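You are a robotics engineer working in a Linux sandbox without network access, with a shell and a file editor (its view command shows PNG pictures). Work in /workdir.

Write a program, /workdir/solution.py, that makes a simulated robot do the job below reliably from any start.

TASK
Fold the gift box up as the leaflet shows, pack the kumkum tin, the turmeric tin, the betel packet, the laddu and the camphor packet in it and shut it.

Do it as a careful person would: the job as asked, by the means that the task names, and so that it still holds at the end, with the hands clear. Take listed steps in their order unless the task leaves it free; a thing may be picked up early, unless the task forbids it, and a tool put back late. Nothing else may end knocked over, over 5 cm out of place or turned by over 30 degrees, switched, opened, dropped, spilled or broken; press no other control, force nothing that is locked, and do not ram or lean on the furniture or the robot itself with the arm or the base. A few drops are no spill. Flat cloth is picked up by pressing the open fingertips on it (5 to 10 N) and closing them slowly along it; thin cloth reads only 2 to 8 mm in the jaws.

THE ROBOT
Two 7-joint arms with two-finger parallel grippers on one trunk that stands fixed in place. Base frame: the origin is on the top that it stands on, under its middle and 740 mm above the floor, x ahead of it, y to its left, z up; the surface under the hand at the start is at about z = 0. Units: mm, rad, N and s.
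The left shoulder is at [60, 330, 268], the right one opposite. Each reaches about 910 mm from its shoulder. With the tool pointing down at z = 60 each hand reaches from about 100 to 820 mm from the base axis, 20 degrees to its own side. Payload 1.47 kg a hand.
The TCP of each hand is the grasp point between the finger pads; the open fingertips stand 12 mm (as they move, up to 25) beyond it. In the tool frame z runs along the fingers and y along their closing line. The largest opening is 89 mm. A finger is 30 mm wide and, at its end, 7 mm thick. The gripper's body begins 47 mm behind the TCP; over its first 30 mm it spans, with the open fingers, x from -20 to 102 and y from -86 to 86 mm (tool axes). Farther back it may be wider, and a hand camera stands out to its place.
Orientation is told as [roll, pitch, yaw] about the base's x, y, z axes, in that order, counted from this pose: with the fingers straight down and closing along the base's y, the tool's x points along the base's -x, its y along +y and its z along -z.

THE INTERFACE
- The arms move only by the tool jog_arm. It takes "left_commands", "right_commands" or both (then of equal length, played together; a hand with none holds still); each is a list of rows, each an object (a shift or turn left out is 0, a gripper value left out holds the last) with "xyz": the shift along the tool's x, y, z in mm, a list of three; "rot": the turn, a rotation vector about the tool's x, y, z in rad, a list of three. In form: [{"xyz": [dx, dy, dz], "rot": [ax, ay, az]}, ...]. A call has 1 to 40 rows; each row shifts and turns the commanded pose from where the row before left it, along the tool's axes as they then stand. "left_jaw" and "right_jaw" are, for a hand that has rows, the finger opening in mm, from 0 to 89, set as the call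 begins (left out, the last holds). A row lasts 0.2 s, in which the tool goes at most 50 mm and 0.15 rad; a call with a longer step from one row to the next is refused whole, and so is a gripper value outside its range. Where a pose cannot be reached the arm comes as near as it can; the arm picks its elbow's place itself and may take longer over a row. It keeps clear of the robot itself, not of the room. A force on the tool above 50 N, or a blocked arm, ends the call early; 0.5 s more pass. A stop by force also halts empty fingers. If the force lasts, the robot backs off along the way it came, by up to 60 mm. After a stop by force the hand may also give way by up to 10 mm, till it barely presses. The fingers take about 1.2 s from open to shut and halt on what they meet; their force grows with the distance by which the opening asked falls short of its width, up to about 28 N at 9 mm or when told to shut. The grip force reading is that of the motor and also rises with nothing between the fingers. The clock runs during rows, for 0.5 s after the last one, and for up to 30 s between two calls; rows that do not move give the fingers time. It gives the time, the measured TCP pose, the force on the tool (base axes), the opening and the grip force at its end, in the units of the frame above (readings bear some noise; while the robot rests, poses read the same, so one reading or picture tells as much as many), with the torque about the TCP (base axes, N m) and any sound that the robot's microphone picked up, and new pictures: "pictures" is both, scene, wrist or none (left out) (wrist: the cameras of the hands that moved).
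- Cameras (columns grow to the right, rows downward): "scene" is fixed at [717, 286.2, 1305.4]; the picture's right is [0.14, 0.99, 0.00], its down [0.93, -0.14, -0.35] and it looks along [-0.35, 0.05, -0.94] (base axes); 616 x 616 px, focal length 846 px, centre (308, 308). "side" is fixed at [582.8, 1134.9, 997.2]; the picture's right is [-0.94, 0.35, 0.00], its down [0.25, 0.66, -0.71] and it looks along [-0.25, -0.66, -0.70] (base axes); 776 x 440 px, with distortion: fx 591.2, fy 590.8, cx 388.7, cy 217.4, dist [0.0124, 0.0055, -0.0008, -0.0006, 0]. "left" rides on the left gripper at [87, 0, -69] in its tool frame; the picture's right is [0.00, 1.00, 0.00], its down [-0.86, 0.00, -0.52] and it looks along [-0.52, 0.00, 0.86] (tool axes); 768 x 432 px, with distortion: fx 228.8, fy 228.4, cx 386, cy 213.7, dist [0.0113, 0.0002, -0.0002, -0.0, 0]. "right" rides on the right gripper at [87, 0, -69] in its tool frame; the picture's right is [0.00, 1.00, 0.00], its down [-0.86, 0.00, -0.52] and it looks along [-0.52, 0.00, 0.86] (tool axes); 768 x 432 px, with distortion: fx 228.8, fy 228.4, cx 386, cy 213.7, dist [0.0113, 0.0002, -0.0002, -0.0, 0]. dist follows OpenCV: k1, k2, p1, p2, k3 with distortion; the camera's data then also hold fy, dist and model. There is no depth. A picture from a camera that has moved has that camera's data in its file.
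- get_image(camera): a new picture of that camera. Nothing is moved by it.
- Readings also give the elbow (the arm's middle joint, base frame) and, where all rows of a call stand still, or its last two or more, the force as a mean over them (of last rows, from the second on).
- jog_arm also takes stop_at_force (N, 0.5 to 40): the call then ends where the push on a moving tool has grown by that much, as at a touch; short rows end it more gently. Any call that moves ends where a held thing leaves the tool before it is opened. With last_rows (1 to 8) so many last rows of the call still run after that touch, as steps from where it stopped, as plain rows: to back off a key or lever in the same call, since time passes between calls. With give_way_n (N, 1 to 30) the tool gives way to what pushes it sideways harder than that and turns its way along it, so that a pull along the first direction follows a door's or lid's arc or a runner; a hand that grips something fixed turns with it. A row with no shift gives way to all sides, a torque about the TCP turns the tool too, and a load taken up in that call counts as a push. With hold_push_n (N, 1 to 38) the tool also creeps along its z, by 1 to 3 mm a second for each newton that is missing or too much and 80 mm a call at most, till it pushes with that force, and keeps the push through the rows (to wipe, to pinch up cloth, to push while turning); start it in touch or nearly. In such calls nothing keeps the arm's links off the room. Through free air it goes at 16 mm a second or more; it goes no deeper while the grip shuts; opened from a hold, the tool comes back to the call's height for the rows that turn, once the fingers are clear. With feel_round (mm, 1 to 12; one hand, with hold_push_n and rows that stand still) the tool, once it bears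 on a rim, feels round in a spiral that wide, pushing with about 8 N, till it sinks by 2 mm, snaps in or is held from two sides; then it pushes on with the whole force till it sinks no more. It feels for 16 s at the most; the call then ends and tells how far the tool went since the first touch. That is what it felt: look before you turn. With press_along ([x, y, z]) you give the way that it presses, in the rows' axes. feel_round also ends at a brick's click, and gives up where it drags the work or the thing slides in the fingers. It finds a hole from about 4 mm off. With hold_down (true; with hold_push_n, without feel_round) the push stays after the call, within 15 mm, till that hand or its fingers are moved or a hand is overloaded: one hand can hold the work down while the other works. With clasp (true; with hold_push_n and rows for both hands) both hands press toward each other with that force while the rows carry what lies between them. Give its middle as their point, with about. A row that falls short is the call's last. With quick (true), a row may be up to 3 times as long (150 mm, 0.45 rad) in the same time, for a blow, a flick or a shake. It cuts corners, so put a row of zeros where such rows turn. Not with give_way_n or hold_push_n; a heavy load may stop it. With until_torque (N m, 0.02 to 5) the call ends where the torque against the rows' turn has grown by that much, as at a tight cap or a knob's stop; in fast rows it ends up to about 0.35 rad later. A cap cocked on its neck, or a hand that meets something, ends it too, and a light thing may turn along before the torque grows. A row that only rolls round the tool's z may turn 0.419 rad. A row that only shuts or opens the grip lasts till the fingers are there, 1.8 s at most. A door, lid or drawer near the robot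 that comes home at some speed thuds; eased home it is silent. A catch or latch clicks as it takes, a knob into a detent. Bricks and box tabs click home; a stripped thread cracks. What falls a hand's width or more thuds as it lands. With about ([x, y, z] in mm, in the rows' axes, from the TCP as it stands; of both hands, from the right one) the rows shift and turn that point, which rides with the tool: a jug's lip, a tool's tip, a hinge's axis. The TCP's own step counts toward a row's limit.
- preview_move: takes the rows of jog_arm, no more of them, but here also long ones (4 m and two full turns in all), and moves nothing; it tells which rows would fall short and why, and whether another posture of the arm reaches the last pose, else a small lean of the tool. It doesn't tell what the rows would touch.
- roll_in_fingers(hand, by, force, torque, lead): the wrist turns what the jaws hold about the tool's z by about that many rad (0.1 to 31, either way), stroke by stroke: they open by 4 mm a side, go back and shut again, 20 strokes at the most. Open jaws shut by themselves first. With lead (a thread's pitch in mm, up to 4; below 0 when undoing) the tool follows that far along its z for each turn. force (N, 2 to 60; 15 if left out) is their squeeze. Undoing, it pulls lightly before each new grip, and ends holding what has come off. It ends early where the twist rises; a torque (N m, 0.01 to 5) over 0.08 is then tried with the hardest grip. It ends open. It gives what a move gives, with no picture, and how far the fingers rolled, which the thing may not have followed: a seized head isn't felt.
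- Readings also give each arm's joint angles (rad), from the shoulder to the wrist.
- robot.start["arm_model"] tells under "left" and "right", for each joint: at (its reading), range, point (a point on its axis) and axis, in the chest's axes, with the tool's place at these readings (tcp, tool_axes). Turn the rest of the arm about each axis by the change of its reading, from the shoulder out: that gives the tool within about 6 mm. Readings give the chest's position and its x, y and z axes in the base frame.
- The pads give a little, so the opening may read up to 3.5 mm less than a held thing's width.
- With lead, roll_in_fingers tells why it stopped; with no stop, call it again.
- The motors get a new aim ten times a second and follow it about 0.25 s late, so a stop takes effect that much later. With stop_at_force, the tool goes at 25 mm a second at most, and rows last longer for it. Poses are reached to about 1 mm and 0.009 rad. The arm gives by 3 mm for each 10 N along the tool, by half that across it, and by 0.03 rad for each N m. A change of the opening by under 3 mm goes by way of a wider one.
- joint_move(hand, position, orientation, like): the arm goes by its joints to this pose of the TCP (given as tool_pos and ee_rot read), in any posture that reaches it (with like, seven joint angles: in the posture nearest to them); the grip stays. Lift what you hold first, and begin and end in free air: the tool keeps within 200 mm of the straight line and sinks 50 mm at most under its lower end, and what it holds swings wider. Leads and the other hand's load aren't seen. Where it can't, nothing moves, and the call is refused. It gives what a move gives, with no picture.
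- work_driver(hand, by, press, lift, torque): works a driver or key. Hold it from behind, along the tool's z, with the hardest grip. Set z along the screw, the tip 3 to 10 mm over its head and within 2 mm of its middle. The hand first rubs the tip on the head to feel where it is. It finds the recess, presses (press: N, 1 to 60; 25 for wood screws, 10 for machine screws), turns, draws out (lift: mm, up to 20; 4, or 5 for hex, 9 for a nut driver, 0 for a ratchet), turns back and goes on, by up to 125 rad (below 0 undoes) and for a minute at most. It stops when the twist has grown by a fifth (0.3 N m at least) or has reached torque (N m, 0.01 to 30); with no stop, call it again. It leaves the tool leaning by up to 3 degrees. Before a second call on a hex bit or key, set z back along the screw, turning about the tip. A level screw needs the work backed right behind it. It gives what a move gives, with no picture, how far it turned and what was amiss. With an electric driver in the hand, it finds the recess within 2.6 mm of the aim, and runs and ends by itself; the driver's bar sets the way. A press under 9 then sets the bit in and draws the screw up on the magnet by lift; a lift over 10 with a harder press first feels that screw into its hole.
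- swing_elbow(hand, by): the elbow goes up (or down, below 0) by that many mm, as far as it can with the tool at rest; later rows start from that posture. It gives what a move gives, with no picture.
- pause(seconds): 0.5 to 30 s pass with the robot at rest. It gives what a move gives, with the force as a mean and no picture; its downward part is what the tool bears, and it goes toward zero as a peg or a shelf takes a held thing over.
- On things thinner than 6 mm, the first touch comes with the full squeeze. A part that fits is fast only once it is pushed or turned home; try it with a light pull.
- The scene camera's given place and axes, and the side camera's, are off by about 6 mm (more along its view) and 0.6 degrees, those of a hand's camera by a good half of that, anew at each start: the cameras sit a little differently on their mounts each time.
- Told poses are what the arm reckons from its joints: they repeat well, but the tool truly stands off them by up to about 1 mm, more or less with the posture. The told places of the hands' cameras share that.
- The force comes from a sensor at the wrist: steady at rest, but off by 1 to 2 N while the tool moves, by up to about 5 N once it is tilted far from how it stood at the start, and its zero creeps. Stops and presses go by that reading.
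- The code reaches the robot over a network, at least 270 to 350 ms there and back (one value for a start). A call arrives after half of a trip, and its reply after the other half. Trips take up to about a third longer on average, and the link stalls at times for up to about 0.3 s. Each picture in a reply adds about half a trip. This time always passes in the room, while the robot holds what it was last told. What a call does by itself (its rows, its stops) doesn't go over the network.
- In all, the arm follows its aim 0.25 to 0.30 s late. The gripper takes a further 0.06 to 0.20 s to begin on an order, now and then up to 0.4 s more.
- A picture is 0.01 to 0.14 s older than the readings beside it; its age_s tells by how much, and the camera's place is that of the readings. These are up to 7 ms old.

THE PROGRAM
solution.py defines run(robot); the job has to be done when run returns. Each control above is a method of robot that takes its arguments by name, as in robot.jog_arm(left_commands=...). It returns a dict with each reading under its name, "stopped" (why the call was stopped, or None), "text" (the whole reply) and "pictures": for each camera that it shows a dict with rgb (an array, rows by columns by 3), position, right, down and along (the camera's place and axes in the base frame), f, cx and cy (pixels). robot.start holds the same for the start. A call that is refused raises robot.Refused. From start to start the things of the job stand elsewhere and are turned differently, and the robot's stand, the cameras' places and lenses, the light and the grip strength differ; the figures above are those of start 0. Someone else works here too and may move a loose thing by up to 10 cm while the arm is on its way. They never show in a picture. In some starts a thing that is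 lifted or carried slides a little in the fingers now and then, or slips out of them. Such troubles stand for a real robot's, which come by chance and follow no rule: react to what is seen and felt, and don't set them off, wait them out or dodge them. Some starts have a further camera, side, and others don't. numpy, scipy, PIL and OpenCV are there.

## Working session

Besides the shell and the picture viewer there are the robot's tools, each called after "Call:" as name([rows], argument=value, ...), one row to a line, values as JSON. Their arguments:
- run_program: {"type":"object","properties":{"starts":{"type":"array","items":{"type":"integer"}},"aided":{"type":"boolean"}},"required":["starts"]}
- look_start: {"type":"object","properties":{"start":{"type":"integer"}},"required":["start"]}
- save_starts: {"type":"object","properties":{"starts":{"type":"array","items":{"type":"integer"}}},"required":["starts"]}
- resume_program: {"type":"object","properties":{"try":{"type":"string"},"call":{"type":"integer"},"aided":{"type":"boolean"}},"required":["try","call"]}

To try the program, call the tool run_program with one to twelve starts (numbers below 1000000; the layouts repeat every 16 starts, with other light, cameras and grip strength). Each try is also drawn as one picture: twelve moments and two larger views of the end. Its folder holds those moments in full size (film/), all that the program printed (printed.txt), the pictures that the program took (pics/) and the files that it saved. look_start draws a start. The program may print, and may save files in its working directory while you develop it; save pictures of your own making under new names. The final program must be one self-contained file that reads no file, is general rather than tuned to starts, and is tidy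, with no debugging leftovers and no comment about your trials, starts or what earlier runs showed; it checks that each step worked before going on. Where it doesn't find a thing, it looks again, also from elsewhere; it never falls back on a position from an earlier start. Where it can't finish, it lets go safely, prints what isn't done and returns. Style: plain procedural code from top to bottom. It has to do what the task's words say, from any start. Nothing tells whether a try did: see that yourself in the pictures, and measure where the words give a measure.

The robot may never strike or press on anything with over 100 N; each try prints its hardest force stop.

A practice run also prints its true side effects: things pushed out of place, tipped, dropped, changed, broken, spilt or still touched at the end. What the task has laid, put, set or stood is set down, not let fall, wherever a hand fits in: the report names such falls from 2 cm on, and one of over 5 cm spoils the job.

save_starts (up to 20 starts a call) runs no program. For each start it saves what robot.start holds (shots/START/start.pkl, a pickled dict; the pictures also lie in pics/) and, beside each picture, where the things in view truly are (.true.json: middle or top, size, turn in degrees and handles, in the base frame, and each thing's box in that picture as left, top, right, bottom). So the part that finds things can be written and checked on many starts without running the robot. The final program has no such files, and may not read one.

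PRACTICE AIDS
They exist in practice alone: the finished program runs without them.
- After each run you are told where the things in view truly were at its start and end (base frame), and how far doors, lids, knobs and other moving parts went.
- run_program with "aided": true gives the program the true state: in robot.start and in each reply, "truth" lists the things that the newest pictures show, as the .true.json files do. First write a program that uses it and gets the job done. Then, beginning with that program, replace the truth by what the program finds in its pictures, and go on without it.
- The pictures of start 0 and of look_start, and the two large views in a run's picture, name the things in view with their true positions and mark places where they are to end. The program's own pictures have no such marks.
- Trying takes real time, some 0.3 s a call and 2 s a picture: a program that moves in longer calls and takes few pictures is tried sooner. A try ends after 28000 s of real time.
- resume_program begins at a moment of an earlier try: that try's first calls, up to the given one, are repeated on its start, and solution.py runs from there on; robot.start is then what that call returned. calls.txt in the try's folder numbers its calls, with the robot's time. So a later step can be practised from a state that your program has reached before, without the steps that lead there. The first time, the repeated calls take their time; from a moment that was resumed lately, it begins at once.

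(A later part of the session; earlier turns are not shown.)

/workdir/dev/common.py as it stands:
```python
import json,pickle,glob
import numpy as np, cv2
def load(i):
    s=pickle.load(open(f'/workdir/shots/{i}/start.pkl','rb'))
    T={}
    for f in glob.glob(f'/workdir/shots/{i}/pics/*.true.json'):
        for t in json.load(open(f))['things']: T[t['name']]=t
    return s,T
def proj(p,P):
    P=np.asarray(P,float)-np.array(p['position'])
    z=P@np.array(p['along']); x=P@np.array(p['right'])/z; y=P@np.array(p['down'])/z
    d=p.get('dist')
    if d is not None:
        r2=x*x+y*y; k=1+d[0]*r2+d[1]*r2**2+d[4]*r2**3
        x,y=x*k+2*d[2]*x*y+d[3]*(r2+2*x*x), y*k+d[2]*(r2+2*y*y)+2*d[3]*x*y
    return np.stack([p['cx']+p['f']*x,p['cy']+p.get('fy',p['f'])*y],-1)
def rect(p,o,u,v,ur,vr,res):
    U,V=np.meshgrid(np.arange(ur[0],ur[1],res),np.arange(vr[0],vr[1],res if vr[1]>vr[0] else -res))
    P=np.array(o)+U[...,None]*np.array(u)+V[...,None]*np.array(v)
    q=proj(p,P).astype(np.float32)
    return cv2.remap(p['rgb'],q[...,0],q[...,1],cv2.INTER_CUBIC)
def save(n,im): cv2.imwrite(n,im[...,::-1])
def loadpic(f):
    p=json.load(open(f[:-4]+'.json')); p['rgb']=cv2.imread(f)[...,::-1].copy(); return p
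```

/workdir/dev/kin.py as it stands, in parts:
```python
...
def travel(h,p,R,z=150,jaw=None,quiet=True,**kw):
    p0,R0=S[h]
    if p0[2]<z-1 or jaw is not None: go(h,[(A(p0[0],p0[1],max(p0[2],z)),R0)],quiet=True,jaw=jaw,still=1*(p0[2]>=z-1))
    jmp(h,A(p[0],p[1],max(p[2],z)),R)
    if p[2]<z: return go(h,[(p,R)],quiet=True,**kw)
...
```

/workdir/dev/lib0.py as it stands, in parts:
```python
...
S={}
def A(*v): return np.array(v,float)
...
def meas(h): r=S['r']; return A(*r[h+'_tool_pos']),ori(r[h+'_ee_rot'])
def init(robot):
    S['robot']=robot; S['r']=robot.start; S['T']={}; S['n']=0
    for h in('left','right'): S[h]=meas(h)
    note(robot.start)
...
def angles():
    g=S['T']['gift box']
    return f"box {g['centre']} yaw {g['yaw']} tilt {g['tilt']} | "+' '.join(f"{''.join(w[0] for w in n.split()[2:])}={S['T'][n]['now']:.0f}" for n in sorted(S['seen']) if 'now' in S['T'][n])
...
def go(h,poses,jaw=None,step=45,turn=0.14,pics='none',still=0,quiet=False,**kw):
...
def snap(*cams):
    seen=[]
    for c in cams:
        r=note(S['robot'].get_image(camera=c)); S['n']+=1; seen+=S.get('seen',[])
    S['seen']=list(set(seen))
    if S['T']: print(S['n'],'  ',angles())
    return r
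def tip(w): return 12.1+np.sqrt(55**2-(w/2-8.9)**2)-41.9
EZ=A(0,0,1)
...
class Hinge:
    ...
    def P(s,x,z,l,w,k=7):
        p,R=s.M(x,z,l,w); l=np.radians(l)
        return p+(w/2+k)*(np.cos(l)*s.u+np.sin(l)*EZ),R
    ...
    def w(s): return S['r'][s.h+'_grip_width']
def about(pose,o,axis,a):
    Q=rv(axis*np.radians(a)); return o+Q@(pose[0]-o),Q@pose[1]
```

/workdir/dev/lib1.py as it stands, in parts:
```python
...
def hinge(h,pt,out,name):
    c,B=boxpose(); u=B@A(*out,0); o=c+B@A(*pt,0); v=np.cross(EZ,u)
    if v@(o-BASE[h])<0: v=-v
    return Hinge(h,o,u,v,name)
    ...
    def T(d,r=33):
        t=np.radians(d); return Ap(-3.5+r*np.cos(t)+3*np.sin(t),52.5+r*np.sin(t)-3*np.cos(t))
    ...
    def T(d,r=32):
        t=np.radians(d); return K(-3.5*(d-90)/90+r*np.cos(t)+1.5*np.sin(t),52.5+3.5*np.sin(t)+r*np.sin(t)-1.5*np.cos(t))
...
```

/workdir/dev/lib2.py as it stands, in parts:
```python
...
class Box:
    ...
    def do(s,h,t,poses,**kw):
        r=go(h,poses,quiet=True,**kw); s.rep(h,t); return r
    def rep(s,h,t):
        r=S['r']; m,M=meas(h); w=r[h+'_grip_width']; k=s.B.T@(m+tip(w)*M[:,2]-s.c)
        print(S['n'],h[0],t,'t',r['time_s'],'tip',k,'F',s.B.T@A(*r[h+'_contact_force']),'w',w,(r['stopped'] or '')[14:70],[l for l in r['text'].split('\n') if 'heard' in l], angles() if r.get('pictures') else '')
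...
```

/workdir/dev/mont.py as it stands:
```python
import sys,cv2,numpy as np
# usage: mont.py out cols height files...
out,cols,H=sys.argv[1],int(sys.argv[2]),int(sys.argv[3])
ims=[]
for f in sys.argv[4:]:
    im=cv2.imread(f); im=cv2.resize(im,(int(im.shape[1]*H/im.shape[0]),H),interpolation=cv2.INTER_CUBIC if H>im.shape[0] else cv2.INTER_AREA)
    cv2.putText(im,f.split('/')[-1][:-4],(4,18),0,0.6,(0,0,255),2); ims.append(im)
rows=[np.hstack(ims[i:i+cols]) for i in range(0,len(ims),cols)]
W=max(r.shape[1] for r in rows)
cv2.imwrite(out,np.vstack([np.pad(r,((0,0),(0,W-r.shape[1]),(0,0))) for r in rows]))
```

Call:
run_program(starts=[6], aided=true)

```text
start 6: the program ran to its end; ended at 60 s after 27 calls; force stops 0; side effects: none; picture: runs/072_start6/film.png
truly, at the start (base frame, mm): gift box middle [587.0, 462.0, 2.0], turned -127.0 degrees; kumkum tin middle [439.0, 122.0, 19.0], turned 19.0 degrees; gift box inside top [588.0, 461.0, 3.0], turned -127.0 degrees; turmeric tin middle [507.0, 169.0, 19.0], turned 23.0 degrees; betel packet middle [360.0, 256.0, 19.0], turned 31.0 degrees; laddu middle [435.0, 211.0, 24.0], turned 27.0 degrees; camphor packet middle [434.0, 302.0, 19.0], turned 35.0 degrees; gift box right front ear middle [439.0, 415.0, 2.0], turned to -0.0 degrees (shut 90.0, open 0.0); gift box inner wall middle [470.0, 551.0, 2.0], turned to -0.0 degrees (shut 90.0, open 0.0); gift box wall top middle [492.0, 534.0, 2.0], turned to -0.0 degrees (shut 90.0, open 0.0); gift box front wall middle [515.0, 516.0, 2.0], turned to -0.0 degrees (shut 90.0, open 0.0); gift box right side middle [510.0, 361.0, 2.0], turned to 0.0 degrees (shut 90.0, open 0.0); gift box left front ear middle [592.0, 618.0, 2.0],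 turned to -0.0 degrees (shut 90.0, open 0.0); gift box leaflet middle [459.0, 803.0, 133.0], turned 36.0 degrees; purple felt board middle [435.0, 211.0, 5.0], turned 29.0 degrees; gift box right back ear middle [582.0, 307.0, 2.0], turned to 0.0 degrees (shut 90.0, open 0.0)
truly, at the end (base frame, mm): gift box middle [590.0, 464.0, 2.0], turned -127.0 degrees; kumkum tin middle [439.0, 122.0, 19.0], turned 19.0 degrees; gift box inside top [592.0, 463.0, 3.0], turned -127.0 degrees; turmeric tin middle [507.0, 169.0, 19.0], turned 23.0 degrees; betel packet middle [360.0, 256.0, 19.0], turned 31.0 degrees; laddu middle [435.0, 211.0, 24.0], turned 27.0 degrees; camphor packet middle [434.0, 302.0, 19.0], turned 35.0 degrees; gift box right lid wing middle [663.0, 265.0, 2.0], turned to 0.7 degrees (shut 90.0, open 0.0); gift box right back ear middle [586.0, 309.0, 2.0], turned to 0.3 degrees (shut 90.0, open 0.0); gift box lid middle [730.0, 360.0, 2.0], turned to 0.0 degrees (shut 90.0, open 0.0); gift box lid flap middle [794.0, 312.0, 2.0], turned to 0.3 degrees (shut 90.0, open 0.0); gift box back wall middle [662.0, 410.0, 2.0], turned to -0.0 degrees (shut 90.0, open 0.0); gift box right side middle [514.0, 363.0, 2.0], turned to 0.4 degrees (shut 90.0, open 0.0); purple felt board middle [435.0, 211.0, 5.0], turned 29.0 degrees; gift box left lid wing middle [801.0, 451.0, 2.0], turned to 0.1 degrees (shut 90.0, open 0.0); gift box left back ear middle [738.0, 512.0, 2.0], turned to 0.2 degrees (shut 90.0, open 0.0)
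truly, parts that move: gift box right front ear turns from 90 (shut) to 0 (open) degrees: -0 at the start, -0 to -0 on the way, 0 at the end; gift box inner wall turns from 90 (shut) to 0 (open) degrees: -0 at the start, -0 to -0 on the way, 0 at the end; gift box wall top turns from 90 (shut) to 0 (open) degrees: -0 at the start, -0 to -0 on the way, 0 at the end; gift box front wall turns from 90 (shut) to 0 (open) degrees: -0 at the start, -0 to -0 on the way, 0 at the end; gift box right side turns from 90 (shut) to 0 (open) degrees: 0 at the start, 0 to 10.6 on the way, 0.4 at the end; gift box left front ear turns from 90 (shut) to 0 (open) degrees: -0 at the start, -0 to 0.1 on the way, 0.1 at the end; gift box right back ear turns from 90 (shut) to 0 (open) degrees: 0 at the start, 0 to 0.3 on the way, 0.3 at the end; gift box back wall turns from 90 (shut) to 0 (open) degrees: -0 at the start, -0.1 to 0.1 on the way, -0 at the end
--- right side 15 18 5 30 0.05
4 press tipmid 17.7 1.4 lean -1.2 w 72.9 gf 6.7 F 2.3 17.7 M 0.32  [587.0, 462.0, 2.0] 0 [0.0] []
5 pinch tipmid 18.6 1.9 lean -2.1 w 64.4 gf 10.7 F 4.8 18.6 M 0.00  [588.0, 461.0, 2.0] 0 [0.1] []
6 tilt tipmid 16.6 6.2 lean 6.8 w 66.7 gf 16.1 F 5.2 19.8 M -0.60  [588.0, 461.0, 2.0] 0 [10.6] []
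7 tilt tipmid 15.1 2.3 lean 15.4 w 62.0 gf 0.1 F 1.0 2.3 M -0.06  7 (left hand): the held thing left the tool;  [585.0, 459.0, 2.0] 0 [0.3] []
RESULT 0.3
--- left side 28 18 5 30 0.05
13 press tipmid 16.1 1.7 lean -1.7 w 86.6 gf 9.0 F -4.5 17.1 M -0.55  [586.0, 460.0, 2.0] 0 [0.0] []
14 pinch tipmid 16.6 1.9 lean -1.6 w 77.6 gf 9.9 F -5.0 18.1 M -0.41  [589.0, 463.0, 2.0] 0 [0.0] []
15 tilt tipmid 15.1 7.6 lean 7.6 w 79.2 gf 13.5 F -3.6 18.1 M -0.99  [589.0, 463.0, 2.0] 0 [13.3] []
16 tilt tipmid 13.9 1.0 lean 15.5 w 75.7 gf 0.4 F 1.1 2.1 M -0.08  6 (left hand): the held thing left the tool;  [589.0, 463.0, 2.0] 0 [1.0] []
RESULT 1.0
--- right lid wing 15 26 7 30 0.05
22 press tipmid 13.2 1.4 lean -1.3 w 65.5 gf 10.6 F 5.3 27.9 M 0.69  [590.0, 462.0, 2.0] 0 [0.1] []
23 pinch tipmid 14.2 1.6 lean -2.3 w 56.2 gf 16.5 F 6.6 26.4 M 0.00  [591.0, 460.0, 2.0] 0 [0.1] []
24 tilt tipmid 11.9 5.5 lean 6.4 w 58.1 gf 18.7 F 5.7 25.6 M -0.66  [592.0, 459.0, 2.0] 0 [10.9] []
25 tilt tipmid 16.0 -6.6 lean 18.8 w 55.0 gf 5.2 F 2.3 20.1 M 0.51  [593.0, 463.0, 2.0] 0 [0.0] []
26 tilt tipmid 16.6 -6.6 lean 24.9 w 55.8 gf 5.5 F 4.9 32.1 M -1.40  [593.0, 463.0, 2.0] 0 [2.8] []
SHORT [ -6.3   0.7 -21.8] ["left joints allow a turn about the tool's z of: [2.793, -4.014]"] [-0.056, 0.806, 0.155, 1.417, 0.089, 1.063, -0.63]
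```

```bash
cd /workdir; cat > dev/e51.py <<'E'
def run(robot):
    init(robot); snap('left')
    H=hinge('left',(101.6,0),(1,0),'right side'); h='left'; ax=np.cross(H.u,EZ)
    m,M=meas(h); w=H.w(); n=M[:,1]*np.sign(M[:,1]@H.u); o=m+tip(w)*M[:,2]-(w/2+7)*n
    for k in range(10):
        p0=meas(h); S[h]=p0
        H.do('tilt',[about(p0,o,ax,2.5)],hold_push_n=15,still=1)
        if S['r'][h+'_gripper_force']<1.5: break
E
cat dev/lib0.py dev/lib1.py dev/lib2.py dev/kin.py dev/e51.py > solution.py; head -8 runs/072_start6/calls.txt | cut -c1-150
```

```text
1 1.4 s jog_arm
2 6.1 s joint_move
3 7.4 s jog_arm
4 9.4 s jog_arm
5 12.0 s jog_arm
6 14.3 s jog_arm
7 16.5 s jog_arm
8 18.2 s jog_arm
```

Call:
resume_program(try="072_start6", call=5, aided=true)

```text
start 6: the program crashed; ended at 13 s after 1 calls; force stops 0; side effects: gift box is still touched; gift box right side is still touched; picture: runs/073_start6/film.png
truly, at the start (base frame, mm): gift box middle [587.0, 462.0, 2.0], turned -127.0 degrees; kumkum tin middle [439.0, 122.0, 19.0], turned 19.0 degrees; gift box inside top [588.0, 461.0, 3.0], turned -127.0 degrees; turmeric tin middle [507.0, 169.0, 19.0], turned 23.0 degrees; betel packet middle [360.0, 256.0, 19.0], turned 31.0 degrees; laddu middle [435.0, 211.0, 24.0], turned 27.0 degrees; camphor packet middle [434.0, 302.0, 19.0], turned 35.0 degrees; gift box right front ear middle [439.0, 415.0, 2.0], turned to -0.0 degrees (shut 90.0, open 0.0); gift box inner wall middle [470.0, 551.0, 2.0], turned to -0.0 degrees (shut 90.0, open 0.0); gift box wall top middle [492.0, 534.0, 2.0], turned to -0.0 degrees (shut 90.0, open 0.0); gift box front wall middle [515.0, 516.0, 2.0], turned to -0.0 degrees (shut 90.0, open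 0.0); gift box right side middle [510.0, 361.0, 2.0], turned to 0.0 degrees (shut 90.0, open 0.0); gift box left front ear middle [592.0, 618.0, 2.0], turned to -0.0 degrees (shut 90.0, open 0.0); gift box leaflet middle [459.0, 803.0, 133.0], turned 36.0 degrees; purple felt board middle [435.0, 211.0, 5.0], turned 29.0 degrees; gift box right back ear middle [582.0, 307.0, 2.0], turned to 0.0 degrees (shut 90.0, open 0.0)
truly, at the end (base frame, mm): gift box middle [588.0, 461.0, 2.0], turned -127.0 degrees; kumkum tin middle [439.0, 122.0, 19.0], turned 19.0 degrees; gift box inside top [589.0, 460.0, 3.0], turned -127.0 degrees; turmeric tin middle [507.0, 169.0, 19.0], turned 23.0 degrees; betel packet middle [360.0, 256.0, 19.0], turned 31.0 degrees; laddu middle [435.0, 211.0, 24.0], turned 27.0 degrees; camphor packet middle [434.0, 302.0, 19.0], turned 35.0 degrees; gift box right side middle [511.0, 359.0, 2.0], turned to 0.1 degrees (shut 90.0, open 0.0); gift box right back ear middle [583.0, 306.0, 2.0], turned to 0.1 degrees (shut 90.0, open 0.0); gift box right front ear middle [439.0, 413.0, 2.0], turned to 0.0 degrees (shut 90.0, open 0.0); gift box front wall middle [516.0, 515.0, 2.0], turned to 0.0 degrees (shut 90.0, open 0.0); gift box back wall middle [659.0, 407.0, 2.0], turned to 0.0 degrees (shut 90.0, open 0.0); gift box wall top middle [493.0, 532.0, 2.0], turned to 0.0 degrees (shut 90.0, open 0.0); purple felt board middle [435.0, 211.0, 5.0], turned 29.0 degrees; gift box right lid wing middle [660.0, 262.0, 2.0], turned to 0.0 degrees (shut 90.0, open 0.0); gift box inner wall middle [470.0, 549.0, 2.0], turned to 0.0 degrees (shut 90.0, open 0.0)
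truly, parts that move: gift box right front ear turns from 90 (shut) to 0 (open) degrees: -0 at the start, -0 to -0 on the way, 0 at the end; gift box inner wall turns from 90 (shut) to 0 (open) degrees: -0 at the start, -0 to -0 on the way, 0 at the end; gift box wall top turns from 90 (shut) to 0 (open) degrees: -0 at the start, -0 to -0 on the way, 0 at the end; gift box front wall turns from 90 (shut) to 0 (open) degrees: -0 at the start, -0 to -0 on the way, 0 at the end; gift box right side turns from 90 (shut) to 0 (open) degrees: 0 at the start, 0 to 0.1 on the way, 0.1 at the end; gift box left front ear turns from 90 (shut) to 0 (open) degrees: -0 at the start, -0 to -0 on the way, -0 at the end; gift box right back ear turns from 90 (shut) to 0 (open) degrees: 0 at the start, 0 to 0.1 on the way, 0.1 at the end; gift box back wall turns from 90 (shut) to 0 (open) degrees: -0 at the start, -0 to -0 on the way, 0 at the end
1    box [588.0, 461.0, 2.0] yaw -127.0 tilt 0 | bw=0 fw=0 iw=0 rbe=0 rfe=0 rlw=0 rs=0 wt=0
Traceback (most recent call last):
  File "solution.py", line 495, in run
    m,M=meas(h); w=H.w(); n=M[:,1]*np.sign(M[:,1]@H.u); o=m+tip(w)*M[:,2]-(w/2+7)*n
        ~~~~^^^
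  File "solution.py", line 14, in meas
    def meas(h): r=S['r']; return A(*r[h+'_tool_pos']),ori(r[h+'_ee_rot'])
                                     ~^^^^^^^^^^^^^^^
KeyError: 'left_tool_pos'
```

```bash
cd /workdir; sed -i "s/^    S\['r'\]=r$/    S['r']={**S['r'],**r}/" dev/lib0.py; grep -n "S\['r'\]=" dev/lib0.py; cat dev/lib0.py dev/lib1.py dev/lib2.py dev/kin.py dev/e51.py > solution.py
```

```text
16:    S['robot']=robot; S['r']=robot.start; S['T']={}; S['n']=0
20:    S['r']={**S['r'],**r}
```

Call:
resume_program(try="072_start6", call=5, aided=true)

```text
start 6: the program ran to its end; ended at 27 s after 11 calls; force stops 0; side effects: gift box right side is still touched; gift box is still touched; picture: runs/074_start6/film.png
truly, at the start (base frame, mm): gift box middle [587.0, 462.0, 2.0], turned -127.0 degrees; kumkum tin middle [439.0, 122.0, 19.0], turned 19.0 degrees; gift box inside top [588.0, 461.0, 3.0], turned -127.0 degrees; turmeric tin middle [507.0, 169.0, 19.0], turned 23.0 degrees; betel packet middle [360.0, 256.0, 19.0], turned 31.0 degrees; laddu middle [435.0, 211.0, 24.0], turned 27.0 degrees; camphor packet middle [434.0, 302.0, 19.0], turned 35.0 degrees; gift box right front ear middle [439.0, 415.0, 2.0], turned to -0.0 degrees (shut 90.0, open 0.0); gift box inner wall middle [470.0, 551.0, 2.0], turned to -0.0 degrees (shut 90.0, open 0.0); gift box wall top middle [492.0, 534.0, 2.0], turned to -0.0 degrees (shut 90.0, open 0.0); gift box front wall middle [515.0, 516.0, 2.0], turned to -0.0 degrees (shut 90.0, open 0.0); gift box right side middle [510.0, 361.0, 2.0], turned to 0.0 degrees (shut 90.0, open 0.0); gift box left front ear middle [592.0, 618.0, 2.0], turned to -0.0 degrees (shut 90.0,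 open 0.0); gift box leaflet middle [459.0, 803.0, 133.0], turned 36.0 degrees; purple felt board middle [435.0, 211.0, 5.0], turned 29.0 degrees; gift box right back ear middle [582.0, 307.0, 2.0], turned to 0.0 degrees (shut 90.0, open 0.0)
truly, at the end (base frame, mm): gift box middle [586.0, 459.0, 2.0], turned -127.0 degrees; kumkum tin middle [439.0, 122.0, 19.0], turned 19.0 degrees; gift box inside top [587.0, 458.0, 3.0], turned -127.0 degrees; turmeric tin middle [507.0, 169.0, 19.0], turned 23.0 degrees; betel packet middle [360.0, 256.0, 19.0], turned 31.0 degrees; laddu middle [435.0, 211.0, 24.0], turned 27.0 degrees; camphor packet middle [434.0, 302.0, 19.0], turned 35.0 degrees; gift box right side middle [509.0, 358.0, 2.0], turned to -0.0 degrees (shut 90.0, open 0.0); gift box right back ear middle [581.0, 304.0, 2.0], turned to 0.1 degrees (shut 90.0, open 0.0); gift box right front ear middle [438.0, 412.0, 2.0], turned to 0.0 degrees (shut 90.0, open 0.0); gift box back wall middle [658.0, 405.0, 2.0], turned to 0.0 degrees (shut 90.0, open 0.0); gift box front wall middle [514.0, 513.0, 2.0], turned to -0.0 degrees (shut 90.0, open 0.0); gift box wall top middle [491.0, 530.0, 2.0], turned to 0.0 degrees (shut 90.0, open 0.0); gift box right lid wing middle [658.0, 260.0, 2.0], turned to 0.1 degrees (shut 90.0, open 0.0); purple felt board middle [435.0, 211.0, 5.0], turned 29.0 degrees; gift box inner wall middle [468.0, 547.0, 2.0], turned to 0.0 degrees (shut 90.0, open 0.0)
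truly, parts that move: gift box right front ear turns from 90 (shut) to 0 (open) degrees: -0 at the start, -0 to -0 on the way, 0 at the end; gift box inner wall turns from 90 (shut) to 0 (open) degrees: -0 at the start, -0 to -0 on the way, 0 at the end; gift box wall top turns from 90 (shut) to 0 (open) degrees: -0 at the start, -0 to -0 on the way, 0 at the end; gift box front wall turns from 90 (shut) to 0 (open) degrees: -0 at the start, -0 to -0 on the way, -0 at the end; gift box right side turns from 90 (shut) to 0 (open) degrees: 0 at the start, 0 to 17.2 on the way, -0 at the end; gift box left front ear turns from 90 (shut) to 0 (open) degrees: -0 at the start, -0 to -0 on the way, -0 at the end; gift box right back ear turns from 90 (shut) to 0 (open) degrees: 0 at the start, 0 to 0.1 on the way, 0.1 at the end; gift box back wall turns from 90 (shut) to 0 (open) degrees: -0 at the start, -0 to 0.1 on the way, 0 at the end
1    box [588.0, 461.0, 2.0] yaw -127.0 tilt 0 | bw=0 fw=0 iw=0 rbe=0 rfe=0 rlw=0 rs=0 wt=0
2 tilt tipmid 18.2 2.9 lean -0.3 w 64.4 gf 10.2 F 4.5 14.0 M -0.43  [588.0, 461.0, 2.0] 0 [2.4] []
3 tilt tipmid 17.8 4.2 lean 2.1 w 65.1 gf 11.7 F 5.0 16.1 M -0.49  [588.0, 461.0, 2.0] 0 [5.3] []
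4 tilt tipmid 17.6 5.4 lean 4.5 w 64.7 gf 12.0 F 4.3 16.1 M -0.55  [588.0, 461.0, 2.0] 0 [8.3] []
5 tilt tipmid 17.0 6.5 lean 6.9 w 65.5 gf 12.9 F 4.4 17.0 M -0.46  [588.0, 461.0, 2.0] 0 [11.2] []
6 tilt tipmid 16.1 7.7 lean 9.5 w 65.5 gf 13.5 F 3.5 17.0 M -0.54  [588.0, 461.0, 2.0] 0 [14.4] []
7 tilt tipmid 15.9 8.9 lean 11.7 w 65.5 gf 12.6 F 2.4 16.6 M -0.48  [588.0, 461.0, 2.0] 0 [17.2] []
8 tilt tipmid 19.1 5.1 lean 15.3 w 64.0 gf 5.8 F 1.9 4.2 M -0.13  [589.0, 461.0, 1.0] 0 [13.3] []
9 tilt tipmid 17.7 -1.1 lean 17.7 w 63.2 gf 2.1 F -2.7 5.4 M -0.12  [589.0, 463.0, 2.0] 0 [4.0] []
10 tilt tipmid 19.8 -5.1 lean 20.4 w 63.6 gf 2.2 F -2.5 5.5 M -0.05  [587.0, 460.0, 2.0] 0 [0.4] []
11 tilt tipmid 21.8 -6.8 lean 23.0 w 64.0 gf 2.2 F -3.4 9.0 M 0.05  [586.0, 459.0, 2.0] 0 [-0.0] []
```

```bash
cd /workdir; cat > dev/e52.py <<'E'
def pass1(H,L,N,deficit,beta):
    h=H.h; w0=86; inset=w0-L-4; l0=-np.degrees(2.0/w0); ax=np.cross(H.u,EZ)
    print('---',H.name,N,deficit,beta)
    p,R=H.P(-inset-7,8,l0,w0); k=p+tip(w0)*R[:,2]+15*R[:,0]*(-1)
    side=np.sign(np.cross(R[:,2],R[:,0])@R[:,1])
    p,R=about((p,R),k,R[:,1],-beta)
    if R[2,0]<-1e-3: p,R=about((p,R),k,R[:,1],2*beta)
    travel(h,p,R,jaw=w0,quiet=True,z=100)
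    kw=dict(hold_push_n=N)
    def pa(): return dict(press_along=(S[h][1].T@-EZ).tolist(),**kw)
    go(h,[],still=8,quiet=True,**pa()); H.rep('press')
    go(h,[],jaw=w0-4-deficit,still=6,quiet=True,**pa()); H.rep('pinch')
    m,M=meas(h); w=H.w(); n=M[:,1]*np.sign(M[:,1]@H.u); o=m+tip(w)*M[:,2]-(w/2+7)*n-15*M[:,0]
    for k in range(8):
        p0=meas(h); S[h]=p0
        H.do('tilt',[about(p0,o,ax,8 if k==0 else 2.5)],turn=0.05,still=1,**pa())
        if S['r'][h+'_gripper_force']<3 or S['r'][h+'_contact_force'][2]<N/2: break
    go(h,[(meas(h)[0]+EZ*30,meas(h)[1])],jaw=89,pics='wrist',quiet=True)
    print('RESULT',S['T']['gift box '+H.name]['now'])
    go(h,[(S[h][0]+EZ*60,S[h][1])],quiet=True)
def run(robot):
    init(robot)
    V=[(16,5,40),(11,4,0),(16,5,0),(11,4,40)]
    for j,(pt,out,name,L) in enumerate((((101.6,0),(1,0),'right side',51.4),((-101.6,0),(-1,0),'left side',51.4),((97,190),(1,0),'right lid wing',43),((-97,190),(-1,0),'left lid wing',43))):
        pass1(hinge('left',pt,out,name),L,*V[j])
E
cat dev/lib0.py dev/lib1.py dev/lib2.py dev/kin.py dev/e52.py > solution.py
```

```text
(no output)
```

Call:
run_program(starts=[6], aided=true)

```text
start 6: the program ran to its end; ended at 59 s after 32 calls; force stops 0; side effects: none; picture: runs/075_start6/film.png
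truly, at the start (base frame, mm): gift box middle [587.0, 462.0, 2.0], turned -127.0 degrees; kumkum tin middle [439.0, 122.0, 19.0], turned 19.0 degrees; gift box inside top [588.0, 461.0, 3.0], turned -127.0 degrees; turmeric tin middle [507.0, 169.0, 19.0], turned 23.0 degrees; betel packet middle [360.0, 256.0, 19.0], turned 31.0 degrees; laddu middle [435.0, 211.0, 24.0], turned 27.0 degrees; camphor packet middle [434.0, 302.0, 19.0], turned 35.0 degrees; gift box right front ear middle [439.0, 415.0, 2.0], turned to -0.0 degrees (shut 90.0, open 0.0); gift box inner wall middle [470.0, 551.0, 2.0], turned to -0.0 degrees (shut 90.0, open 0.0); gift box wall top middle [492.0, 534.0, 2.0], turned to -0.0 degrees (shut 90.0, open 0.0); gift box front wall middle [515.0, 516.0, 2.0], turned to -0.0 degrees (shut 90.0, open 0.0); gift box right side middle [510.0, 361.0, 2.0], turned to 0.0 degrees (shut 90.0, open 0.0); gift box left front ear middle [592.0, 618.0, 2.0], turned to -0.0 degrees (shut 90.0, open 0.0); gift box leaflet middle [459.0, 803.0, 133.0], turned 36.0 degrees; purple felt board middle [435.0, 211.0, 5.0], turned 29.0 degrees; gift box right back ear middle [582.0, 307.0, 2.0], turned to 0.0 degrees (shut 90.0, open 0.0)
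truly, at the end (base frame, mm): gift box middle [594.0, 467.0, 2.0], turned -126.0 degrees; kumkum tin middle [439.0, 122.0, 19.0], turned 19.0 degrees; gift box inside top [595.0, 466.0, 3.0], turned -126.0 degrees; turmeric tin middle [507.0, 169.0, 19.0], turned 23.0 degrees; betel packet middle [360.0, 256.0, 19.0], turned 31.0 degrees; laddu middle [435.0, 211.0, 24.0], turned 27.0 degrees; camphor packet middle [434.0, 302.0, 19.0], turned 35.0 degrees; gift box right lid wing middle [670.0, 269.0, 3.0], turned to 3.1 degrees (shut 90.0, open 0.0); gift box lid middle [735.0, 365.0, 2.0], turned to 0.0 degrees (shut 90.0, open 0.0); gift box right back ear middle [592.0, 312.0, 5.0], turned to 0.0 degrees (shut 90.0, open 0.0); gift box lid flap middle [800.0, 318.0, 2.0], turned to 0.1 degrees (shut 90.0, open 0.0); gift box back wall middle [667.0, 414.0, 2.0], turned to -0.0 degrees (shut 90.0, open 0.0); gift box right side middle [520.0, 364.0, 5.0], turned to 8.8 degrees (shut 90.0, open 0.0); gift box left lid wing middle [805.0, 457.0, 2.0], turned to 0.1 degrees (shut 90.0, open 0.0); gift box left back ear middle [741.0, 518.0, 2.0], turned to 0.2 degrees (shut 90.0, open 0.0); purple felt board middle [435.0, 211.0, 5.0], turned 29.0 degrees
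truly, parts that move: gift box right front ear turns from 90 (shut) to 0 (open) degrees: -0 at the start, -0 to -0 on the way, 0 at the end; gift box inner wall turns from 90 (shut) to 0 (open) degrees: -0 at the start, -0 to -0 on the way, 0 at the end; gift box wall top turns from 90 (shut) to 0 (open) degrees: -0 at the start, -0 to -0 on the way, 0 at the end; gift box front wall turns from 90 (shut) to 0 (open) degrees: -0 at the start, -0 to 0.1 on the way, 0 at the end; gift box right side turns from 90 (shut) to 0 (open) degrees: 0 at the start, 0 to 24.4 on the way, 8.8 at the end; gift box left front ear turns from 90 (shut) to 0 (open) degrees: -0 at the start, -0 to 0.1 on the way, 0.1 at the end; gift box right back ear turns from 90 (shut) to 0 (open) degrees: 0 at the start, 0 to 0 on the way, 0 at the end; gift box back wall turns from 90 (shut) to 0 (open) degrees: -0 at the start, -0.1 to 0.1 on the way, -0 at the end
--- right side 16 5 40
4 press tipmid 11.4 11.2 lean -1.1 w 88.9 gf 7.1 F 2.5 16.3 M 0.30  [587.0, 462.0, 2.0] 0 [0.0] []
5 pinch tipmid 11.3 11.2 lean -1.7 w 79.6 gf 9.8 F 3.7 16.1 M -0.03  [587.0, 461.0, 2.0] 0 [0.0] []
6 tilt tipmid 8.1 15.3 lean 4.9 w 80.7 gf 12.9 F 3.6 17.6 M -0.71  [588.0, 462.0, 2.0] 0 [9.8] []
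7 tilt tipmid 7.3 16.6 lean 7.1 w 81.1 gf 13.7 F 3.3 18.0 M -0.76  [588.0, 462.0, 2.0] 0 [13.0] []
8 tilt tipmid 6.3 18.1 lean 9.8 w 81.1 gf 13.7 F 2.4 17.7 M -0.73  [588.0, 462.0, 2.0] 0 [17.0] []
9 tilt tipmid 5.2 19.3 lean 12.4 w 81.1 gf 13.5 F 2.5 17.8 M -0.63  [588.0, 462.0, 2.0] 0 [20.9] []
10 tilt tipmid 4.4 20.8 lean 14.7 w 80.7 gf 12.3 F 1.1 16.4 M -0.62  [588.0, 462.0, 2.0] 0 [24.4] []
11 tilt tipmid 6.4 18.6 lean 18.2 w 80.0 gf 8.1 F 2.4 11.7 M -0.31  [588.0, 462.0, 2.0] 0 [23.1] []
12 tilt tipmid 8.1 11.3 lean 21.2 w 79.2 gf 4.2 F 2.5 6.5 M -0.12  [588.0, 465.0, 2.0] 0 [15.5] []
RESULT 8.8
--- left side 11 4 0
18 press tipmid 13.3 1.8 lean -1.4 w 88.1 gf 5.2 F -2.6 10.7 M -0.37  [589.0, 465.0, 2.0] 0 [0.0] []
19 pinch tipmid 13.8 1.7 lean -1.6 w 80.7 gf 7.3 F -1.9 10.4 M -0.37  [591.0, 467.0, 2.0] 0 [0.1] []
20 tilt tipmid 13.1 5.9 lean 3.9 w 78.0 gf 0.8 F 0.1 2.1 M -0.04  4 (left hand): the held thing left the tool;  [592.0, 467.0, 2.0] 0 [0.8] []
RESULT 0.8
--- right lid wing 16 5 0
26 press tipmid 2.7 1.4 lean -1.1 w 89.3 gf 9.3 F 2.6 16.1 M 0.36  [592.0, 467.0, 2.0] 0 [0.0] []
27 pinch tipmid 3.1 1.7 lean -1.7 w 80.3 gf 10.4 F 3.5 15.7 M -0.09  [593.0, 465.0, 2.0] 0 [0.0] []
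28 tilt tipmid 1.6 5.7 lean 4.9 w 81.5 gf 14.5 F 2.8 16.0 M -0.68  [593.0, 465.0, 2.0] 0 [11.7] []
29 tilt tipmid 0.7 7.2 lean 7.3 w 81.9 gf 15.5 F 2.4 16.8 M -0.71  [593.0, 465.0, 2.0] 0 [15.7] []
30 tilt tipmid 2.2 5.9 lean 10.4 w 81.1 gf 11.5 F 3.3 11.7 M -0.30  [593.0, 465.0, 2.0] 0 [15.7] []
31 tilt tipmid 5.3 -5.1 lean 14.1 w 80.3 gf 5.3 F 2.5 6.4 M -0.09  [594.0, 467.0, 2.0] 0 [1.3] []
SHORT [-1.5  2.6 -4.5] ["left joints allow a turn about the tool's z of: [2.793, -4.014]"] [-0.073, 0.892, 0.134, 1.272, 0.112, 1.124, -0.667]
```

```bash
cd /workdir; cat > dev/e53.py <<'E'
def run(robot):
    init(robot)
    h='left'; b=Box(); w=80; c0=b.c.copy(); y0=S['T']['gift box']['yaw']
    def G(c,yaw,z=3): return Box(A(c[0],c[1],0),yaw)((0,90,z),(1,0,0) if 0 else (0,1,0),w)
    travel(h,*G(c0,y0,10),jaw=w,z=200)
    go(h,[],still=6,hold_push_n=10,quiet=True); b.rep(h,'press')
    cur=(c0[:2],y0)
    for c,yaw in (((215,270),-132),((270,300),-132),((300,280),-110),((300,250),-80),((260,220),-50),((200,200),-50),((160,230),-50),((260,200),-50)):
        m=meas(h); S[h]=m
        g0=G(*cur); g1=G(c,yaw); p=m[0]+g1[0]-g0[0]
        r=go(h,[(p,g1[1])],step=15,turn=0.08,hold_push_n=10,pics='scene',quiet=True); b.rep(h,'drag %s %s'%(c,yaw)); print('    ',r[h+'_moment'])
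        cur=(c,yaw)
    go(h,[(S[h][0]+EZ*100,S[h][1])],pics='scene'); print(angles())
E
cat dev/lib0.py dev/lib1.py dev/lib2.py dev/kin.py dev/e53.py > solution.py
```

```text
(no output)
```

Call:
run_program(starts=[0], aided=true)

```text
start 0: the program ran to its end; ended at 28 s after 13 calls; force stops 0; side effects: none; picture: runs/076_start0/film.png
truly, at the start (base frame, mm): gift box middle [175.0, 240.0, 2.0], turned -132.0 degrees; kumkum tin middle [404.0, 382.0, 19.0], turned -67.0 degrees; gift box inside top [177.0, 239.0, 3.0], turned -132.0 degrees; turmeric tin middle [456.0, 318.0, 19.0], turned -63.0 degrees; betel packet middle [533.0, 470.0, 19.0], turned -55.0 degrees; laddu middle [493.0, 392.0, 24.0], turned -59.0 degrees; camphor packet middle [584.0, 399.0, 19.0], turned -51.0 degrees; gift box leaflet middle [451.0, -33.0, 133.0], turned -132.0 degrees; gift box lid flap middle [365.0, 71.0, 2.0], turned to 0.0 degrees (shut 90.0, open 0.0); gift box lid middle [305.0, 124.0, 2.0], turned to -0.0 degrees (shut 90.0, open 0.0); gift box left lid wing middle [385.0, 209.0, 2.0], turned to 0.0 degrees (shut 90.0, open 0.0); gift box right lid wing middle [230.0, 36.0, 2.0], turned to 0.0 degrees (shut 90.0, open 0.0); gift box back wall middle [242.0, 180.0, 2.0], turned to -0.0 degrees (shut 90.0, open 0.0); purple felt board middle [493.0, 392.0, 5.0], turned -57.0 degrees; gift box left back ear middle [327.0, 275.0, 2.0], turned to 0.0 degrees (shut 90.0, open 0.0); gift box left side middle [260.0, 335.0, 2.0], turned to 0.0 degrees (shut 90.0, open 0.0)
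truly, at the end (base frame, mm): gift box middle [219.0, 248.0, 2.0], turned -131.0 degrees; kumkum tin middle [405.0, 383.0, 19.0], turned -67.0 degrees; gift box inside top [220.0, 247.0, 3.0], turned -131.0 degrees; turmeric tin middle [456.0, 319.0, 19.0], turned -63.0 degrees; betel packet middle [534.0, 470.0, 19.0], turned -55.0 degrees; laddu middle [494.0, 393.0, 24.0], turned -59.0 degrees; camphor packet middle [585.0, 400.0, 19.0], turned -51.0 degrees; gift box back wall middle [286.0, 189.0, 2.0], turned to 0.0 degrees (shut 90.0, open 0.0); gift box left back ear middle [369.0, 284.0, 2.0], turned to 0.2 degrees (shut 90.0, open 0.0); gift box lid middle [349.0, 133.0, 2.0], turned to -0.0 degrees (shut 90.0, open 0.0); gift box left lid wing middle [428.0, 217.0, 2.0], turned to 0.6 degrees (shut 90.0, open 0.0); gift box left side middle [303.0, 343.0, 2.0], turned to 0.3 degrees (shut 90.0, open 0.0); gift box leaflet middle [459.0, -38.0, 133.0], turned -132.0 degrees; gift box lid flap middle [409.0, 80.0, 2.0], turned to 0.2 degrees (shut 90.0, open 0.0); gift box right back ear middle [201.0, 94.0, 2.0], turned to 0.3 degrees (shut 90.0, open 0.0); gift box front wall middle [151.0, 307.0, 2.0], turned to 0.1 degrees (shut 90.0, open 0.0)
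truly, parts that move: gift box lid flap turns from 90 (shut) to 0 (open) degrees: 0 at the start, -0.1 to 0.3 on the way, 0.2 at the end; gift box lid turns from 90 (shut) to 0 (open) degrees: -0 at the start, -0 to 0.1 on the way, -0 at the end; gift box left lid wing turns from 90 (shut) to 0 (open) degrees: 0 at the start, 0 to 0.6 on the way, 0.6 at the end; gift box right lid wing turns from 90 (shut) to 0 (open) degrees: 0 at the start, 0 to 0.4 on the way, 0.4 at the end; gift box back wall turns from 90 (shut) to 0 (open) degrees: -0 at the start, -0 to 0.1 on the way, 0 at the end; gift box left back ear turns from 90 (shut) to 0 (open) degrees: 0 at the start, 0 to 0.3 on the way, 0.2 at the end; gift box left side turns from 90 (shut) to 0 (open) degrees: 0 at the start, 0 to 0.3 on the way, 0.3 at the end; gift box right back ear turns from 90 (shut) to 0 (open) degrees: 0 at the start, 0 to 0.3 on the way, 0.3 at the end
4 l press t 9.2 tip [ 0.1 89.7  2.4] F [ 0.1 -3.5  9.4] w 81.2  [] 
5 l drag (215, 270) -132 t 11.1 tip [-44.2  99.9   3.2] F [0.2 0.4 3. ] w 80.3  4 (left hand): the held thing left the tool; the comman [] box [197.0, 252.0, 2.0] yaw -131.0 tilt 0 | bw=0 lbe=0 llw=0 ls=0 l=0 lf=-0 rbe=0 rlw=0
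     [0.12, -0.1, -0.01]
6 l drag (270, 300) -132 t 13.1 tip [-101.5  119.6    2.2] F [ 4.6 -2.6 10. ] w 82.0  [] box [225.0, 265.0, 2.0] yaw -132.0 tilt 0 | bw=-0 lbe=0 llw=0 ls=0 l=0 lf=-0 rbe=0 rlw=0
     [-0.28, 0.2, -0.16]
7 l drag (300, 280) -110 t 15.0 tip [-125.2  136.2    2.9] F [-0.5 -0.6  2.2] w 80.0  5 (left hand): the held thing left the tool; the comman [] box [228.0, 265.0, 2.0] yaw -132.0 tilt 0 | bw=0 lbe=-0 llw=0 ls=0 l=-0 lf=0 rbe=0 rlw=0
     [0.01, -0.08, -0.04]
8 l drag (300, 250) -80 t 17.8 tip [-137.5  129.5    2.5] F [ 5.4 -0.2  8.6] w 81.6  [] box [229.0, 265.0, 2.0] yaw -131.0 tilt 0 | bw=-0 lbe=0 lfe=0 llw=0 ls=0 l=0 lf=0
     [-0.28, -0.1, -0.15]
9 l drag (260, 220) -50 t 20.2 tip [-109.7   80.     2.4] F [-1.9  3.6  9.7] w 81.6  [] box [206.0, 266.0, 2.0] yaw -129.0 tilt 0 | bw=-0 fw=-0 lbe=0 lfe=0 llw=0 ls=0 l=0 lf=0
     [-0.28, -0.17, 0.1]
10 l drag (200, 200) -50 t 22.3 tip [-54.5  47.1   0.7] F [-3.5  1.   8.7] w 82.4  [] box [162.0, 249.0, 2.0] yaw -128.0 tilt 0 | bw=0 fw=0 lbe=0 lfe=0 llw=0 ls=0 l=0 rbe=0
     [0.05, -0.08, 0.05]
11 l drag (160, 230) -50 t 24.3 tip [-53.9  28.8   1.3] F [-0.6  4.7 11.6] w 82.8  [] box [153.0, 255.0, 2.0] yaw -128.0 tilt 0 | bw=-0 fw=0 lbe=0 lfe=0 llw=1 ls=0 l=0 rbe=0
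     [-0.26, -0.34, 0.09]
12 l drag (260, 200) -50 t 26.8 tip [-95.6 119.1   1.6] F [ 3.4 -4.7 11.1] w 82.4  [] box [218.0, 248.0, 2.0] yaw -131.0 tilt 0 | bw=0 fw=0 lbe=0 llw=1 ls=0 l=-0 lf=0 rbe=0
     [0.27, 0.2, 0.11]
13 left t 28.2 err [  0.6   0.5 -80.4] rerr 0.015 pos [328.3 231.6  35.9] F [-0.5, -0.2, 0.1] w 80.0 stop stopped in row 3 (left hand): the held thing left  []
box [219.0, 248.0, 2.0] yaw -131.0 tilt 0 | bw=0 fw=0 lbe=0 llw=1 ls=0 l=-0 lf=0 rbe=0
```

```bash
cd /workdir; python3 - <<'E'
import sys; sys.path.insert(0,'dev')
from common import *
for i in range(16):
    s,T=load(i); L=T.get('gift box leaflet'); 
    print(i, L and (L['centre'],L['yaw'],L['size']), T['purple felt board']['centre'],T['purple felt board']['yaw'], [np.round(s[h+'_tool_pos']).tolist() for h in('left','right')], list(s['pictures']))
print(json.dumps(T['gift box leaflet'])); print(json.dumps(T['purple felt board']))
print([n for n in T if 'gift box' not in n])
E
```

```text
0 ([451.0, -33.0, 133.0], -132.0, [420.0, 193.0, 265.0]) [493.0, 392.0, 5.0] -57.0 [[375.0, 464.0, 342.0], [462.0, 24.0, 233.0]] ['scene', 'right', 'left', 'side']
1 ([458.0, -7.0, 133.0], -129.0, [420.0, 193.0, 265.0]) [490.0, 521.0, 5.0] 162.0 [[370.0, 428.0, 319.0], [388.0, 53.0, 308.0]] ['scene', 'right', 'left', 'side']Traceback (most recent call last):
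  File "<stdin>", line 5, in <module>
KeyError: 'purple felt board'
```

```bash
cd /workdir; python3 - <<'E'
import sys; sys.path.insert(0,'dev')
from common import *
for i in range(16):
    s,T=load(i); s2,T2=load(i+16); L=T.get('gift box leaflet'); L2=T2.get('gift box leaflet'); B=T.get('purple felt board') or T2.get('purple felt board')
    print(i, L and (L['centre'][:2],L['yaw']),L2 and (L2['centre'][:2],L2['yaw']), B and (B['centre'][:2],B['yaw'],B['size']), T['gift box']['centre'][:2],T2['gift box']['centre'][:2],[np.round(s[h+'_tool_pos']).astype(int).tolist() for h in('left','right')], 'side' in s['pictures'])
s,T=load(0);print(json.dumps(T['gift box leaflet']))
print([n for n in T if 'gift box' not in n])
E
python3 dev/mont.py /tmp/m.png 2 616 shots/3/pics/000_scene.png shots/6/pics/000_scene.png shots/9/pics/000_scene.png shots/4/pics/000_scene.png
```

```text
0 ([451.0, -33.0], -132.0) ([451.0, -33.0], -132.0) ([493.0, 392.0], -57.0, [160.0, 240.0, 9.0]) [175.0, 240.0] [175.0, 240.0] [[375, 464, 342], [462, 24, 233]] True
1 ([458.0, -7.0], -129.0) ([458.0, -7.0], -129.0) ([490.0, 521.0], 162.0, [160.0, 240.0, 9.0]) [267.0, 213.0] [267.0, 213.0] [[370, 428, 319], [388, 53, 308]] True
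2 ([545.0, 6.0], -89.0) ([545.0, 6.0], -89.0) None [147.0, -74.0] [147.0, -74.0] [[69, 730, 319], [457, 75, 245]] True
3 None None ([397.0, -318.0], -112.0, [160.0, 240.0, 9.0]) [503.0, -683.0] [503.0, -683.0] [[388, -55, 320], [369, -506, 343]] True
4 ([516.0, 175.0], -98.0) ([516.0, 175.0], -98.0) ([166.0, 615.0], 78.0, [160.0, 240.0, 9.0]) [232.0, 244.0] [232.0, 244.0] [[68, 730, 274], [458, 70, 244]] True
5 None None ([238.0, -505.0], 73.0, [160.0, 240.0, 9.0]) [197.0, -222.0] [197.0, -222.0] [[461, -50, 212], [68, -731, 254]] True
6 ([459.0, 803.0], 36.0) ([459.0, 803.0], 36.0) ([435.0, 211.0], 29.0, [160.0, 240.0, 9.0]) [587.0, 462.0] [587.0, 462.0] [[412, 491, 294], [389, 46, 343]] True
7 ([544.0, -70.0], -90.0) ([544.0, -70.0], -90.0) ([300.0, 285.0], 178.0, [160.0, 240.0, 9.0]) [129.0, -62.0] [129.0, -62.0] [[416, 488, 266], [461, 46, 247]] True
8 ([531.0, 34.0], -138.0) ([531.0, 34.0], -138.0) ([508.0, 505.0], -36.0, [160.0, 240.0, 9.0]) [209.0, 273.0] [209.0, 273.0] [[186, 710, 250], [387, 59, 295]] True
9 None None ([262.0, -272.0], -96.0, [160.0, 240.0, 9.0]) [259.0, -12.0] [259.0, -12.0] [[460, -54, 244], [381, -515, 308]] True
10 None None ([417.0, -254.0], -122.0, [160.0, 240.0, 9.0]) [514.0, -618.0] [514.0, -618.0] [[462, -14, 332], [427, -478, 248]] True
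11 None None ([431.0, -99.0], 29.0, [160.0, 240.0, 9.0]) [126.0, 121.0] [126.0, 121.0] [[447, 120, 276], [404, -225, 313]] True
12 ([500.0, 8.0], -132.0) ([500.0, 8.0], -132.0) None [246.0, 401.0] [246.0, 401.0] [[404, 467, 319], [458, 66, 268]] True
13 ([485.0, 29.0], -129.0) ([485.0, 29.0], -129.0) ([510.0, 491.0], 93.0, [160.0, 240.0, 9.0]) [300.0, 264.0] [300.0, 264.0] [[398, 484, 315], [387, 54, 318]] True
14 None None ([130.0, -559.0], -158.0, [160.0, 240.0, 9.0]) [259.0, -172.0] [259.0, -172.0] [[388, -55, 279], [68, -730, 289]] True
15 None None None [257.0, -212.0] [257.0, -212.0] [[385, -72, 316], [68, -730, 300]] True
{"name": "gift box leaflet", "centre": [451.0, -33.0, 133.0], "size": [420.0, 193.0, 265.0], "yaw": -132.0, "tilt": 0, "foot_top_z": [0.0, 265.0], "box": [-14, 51, 253, 387]}
['kumkum tin', 'turmeric tin', 'betel packet', 'laddu', 'camphor packet', 'purple felt board']
```

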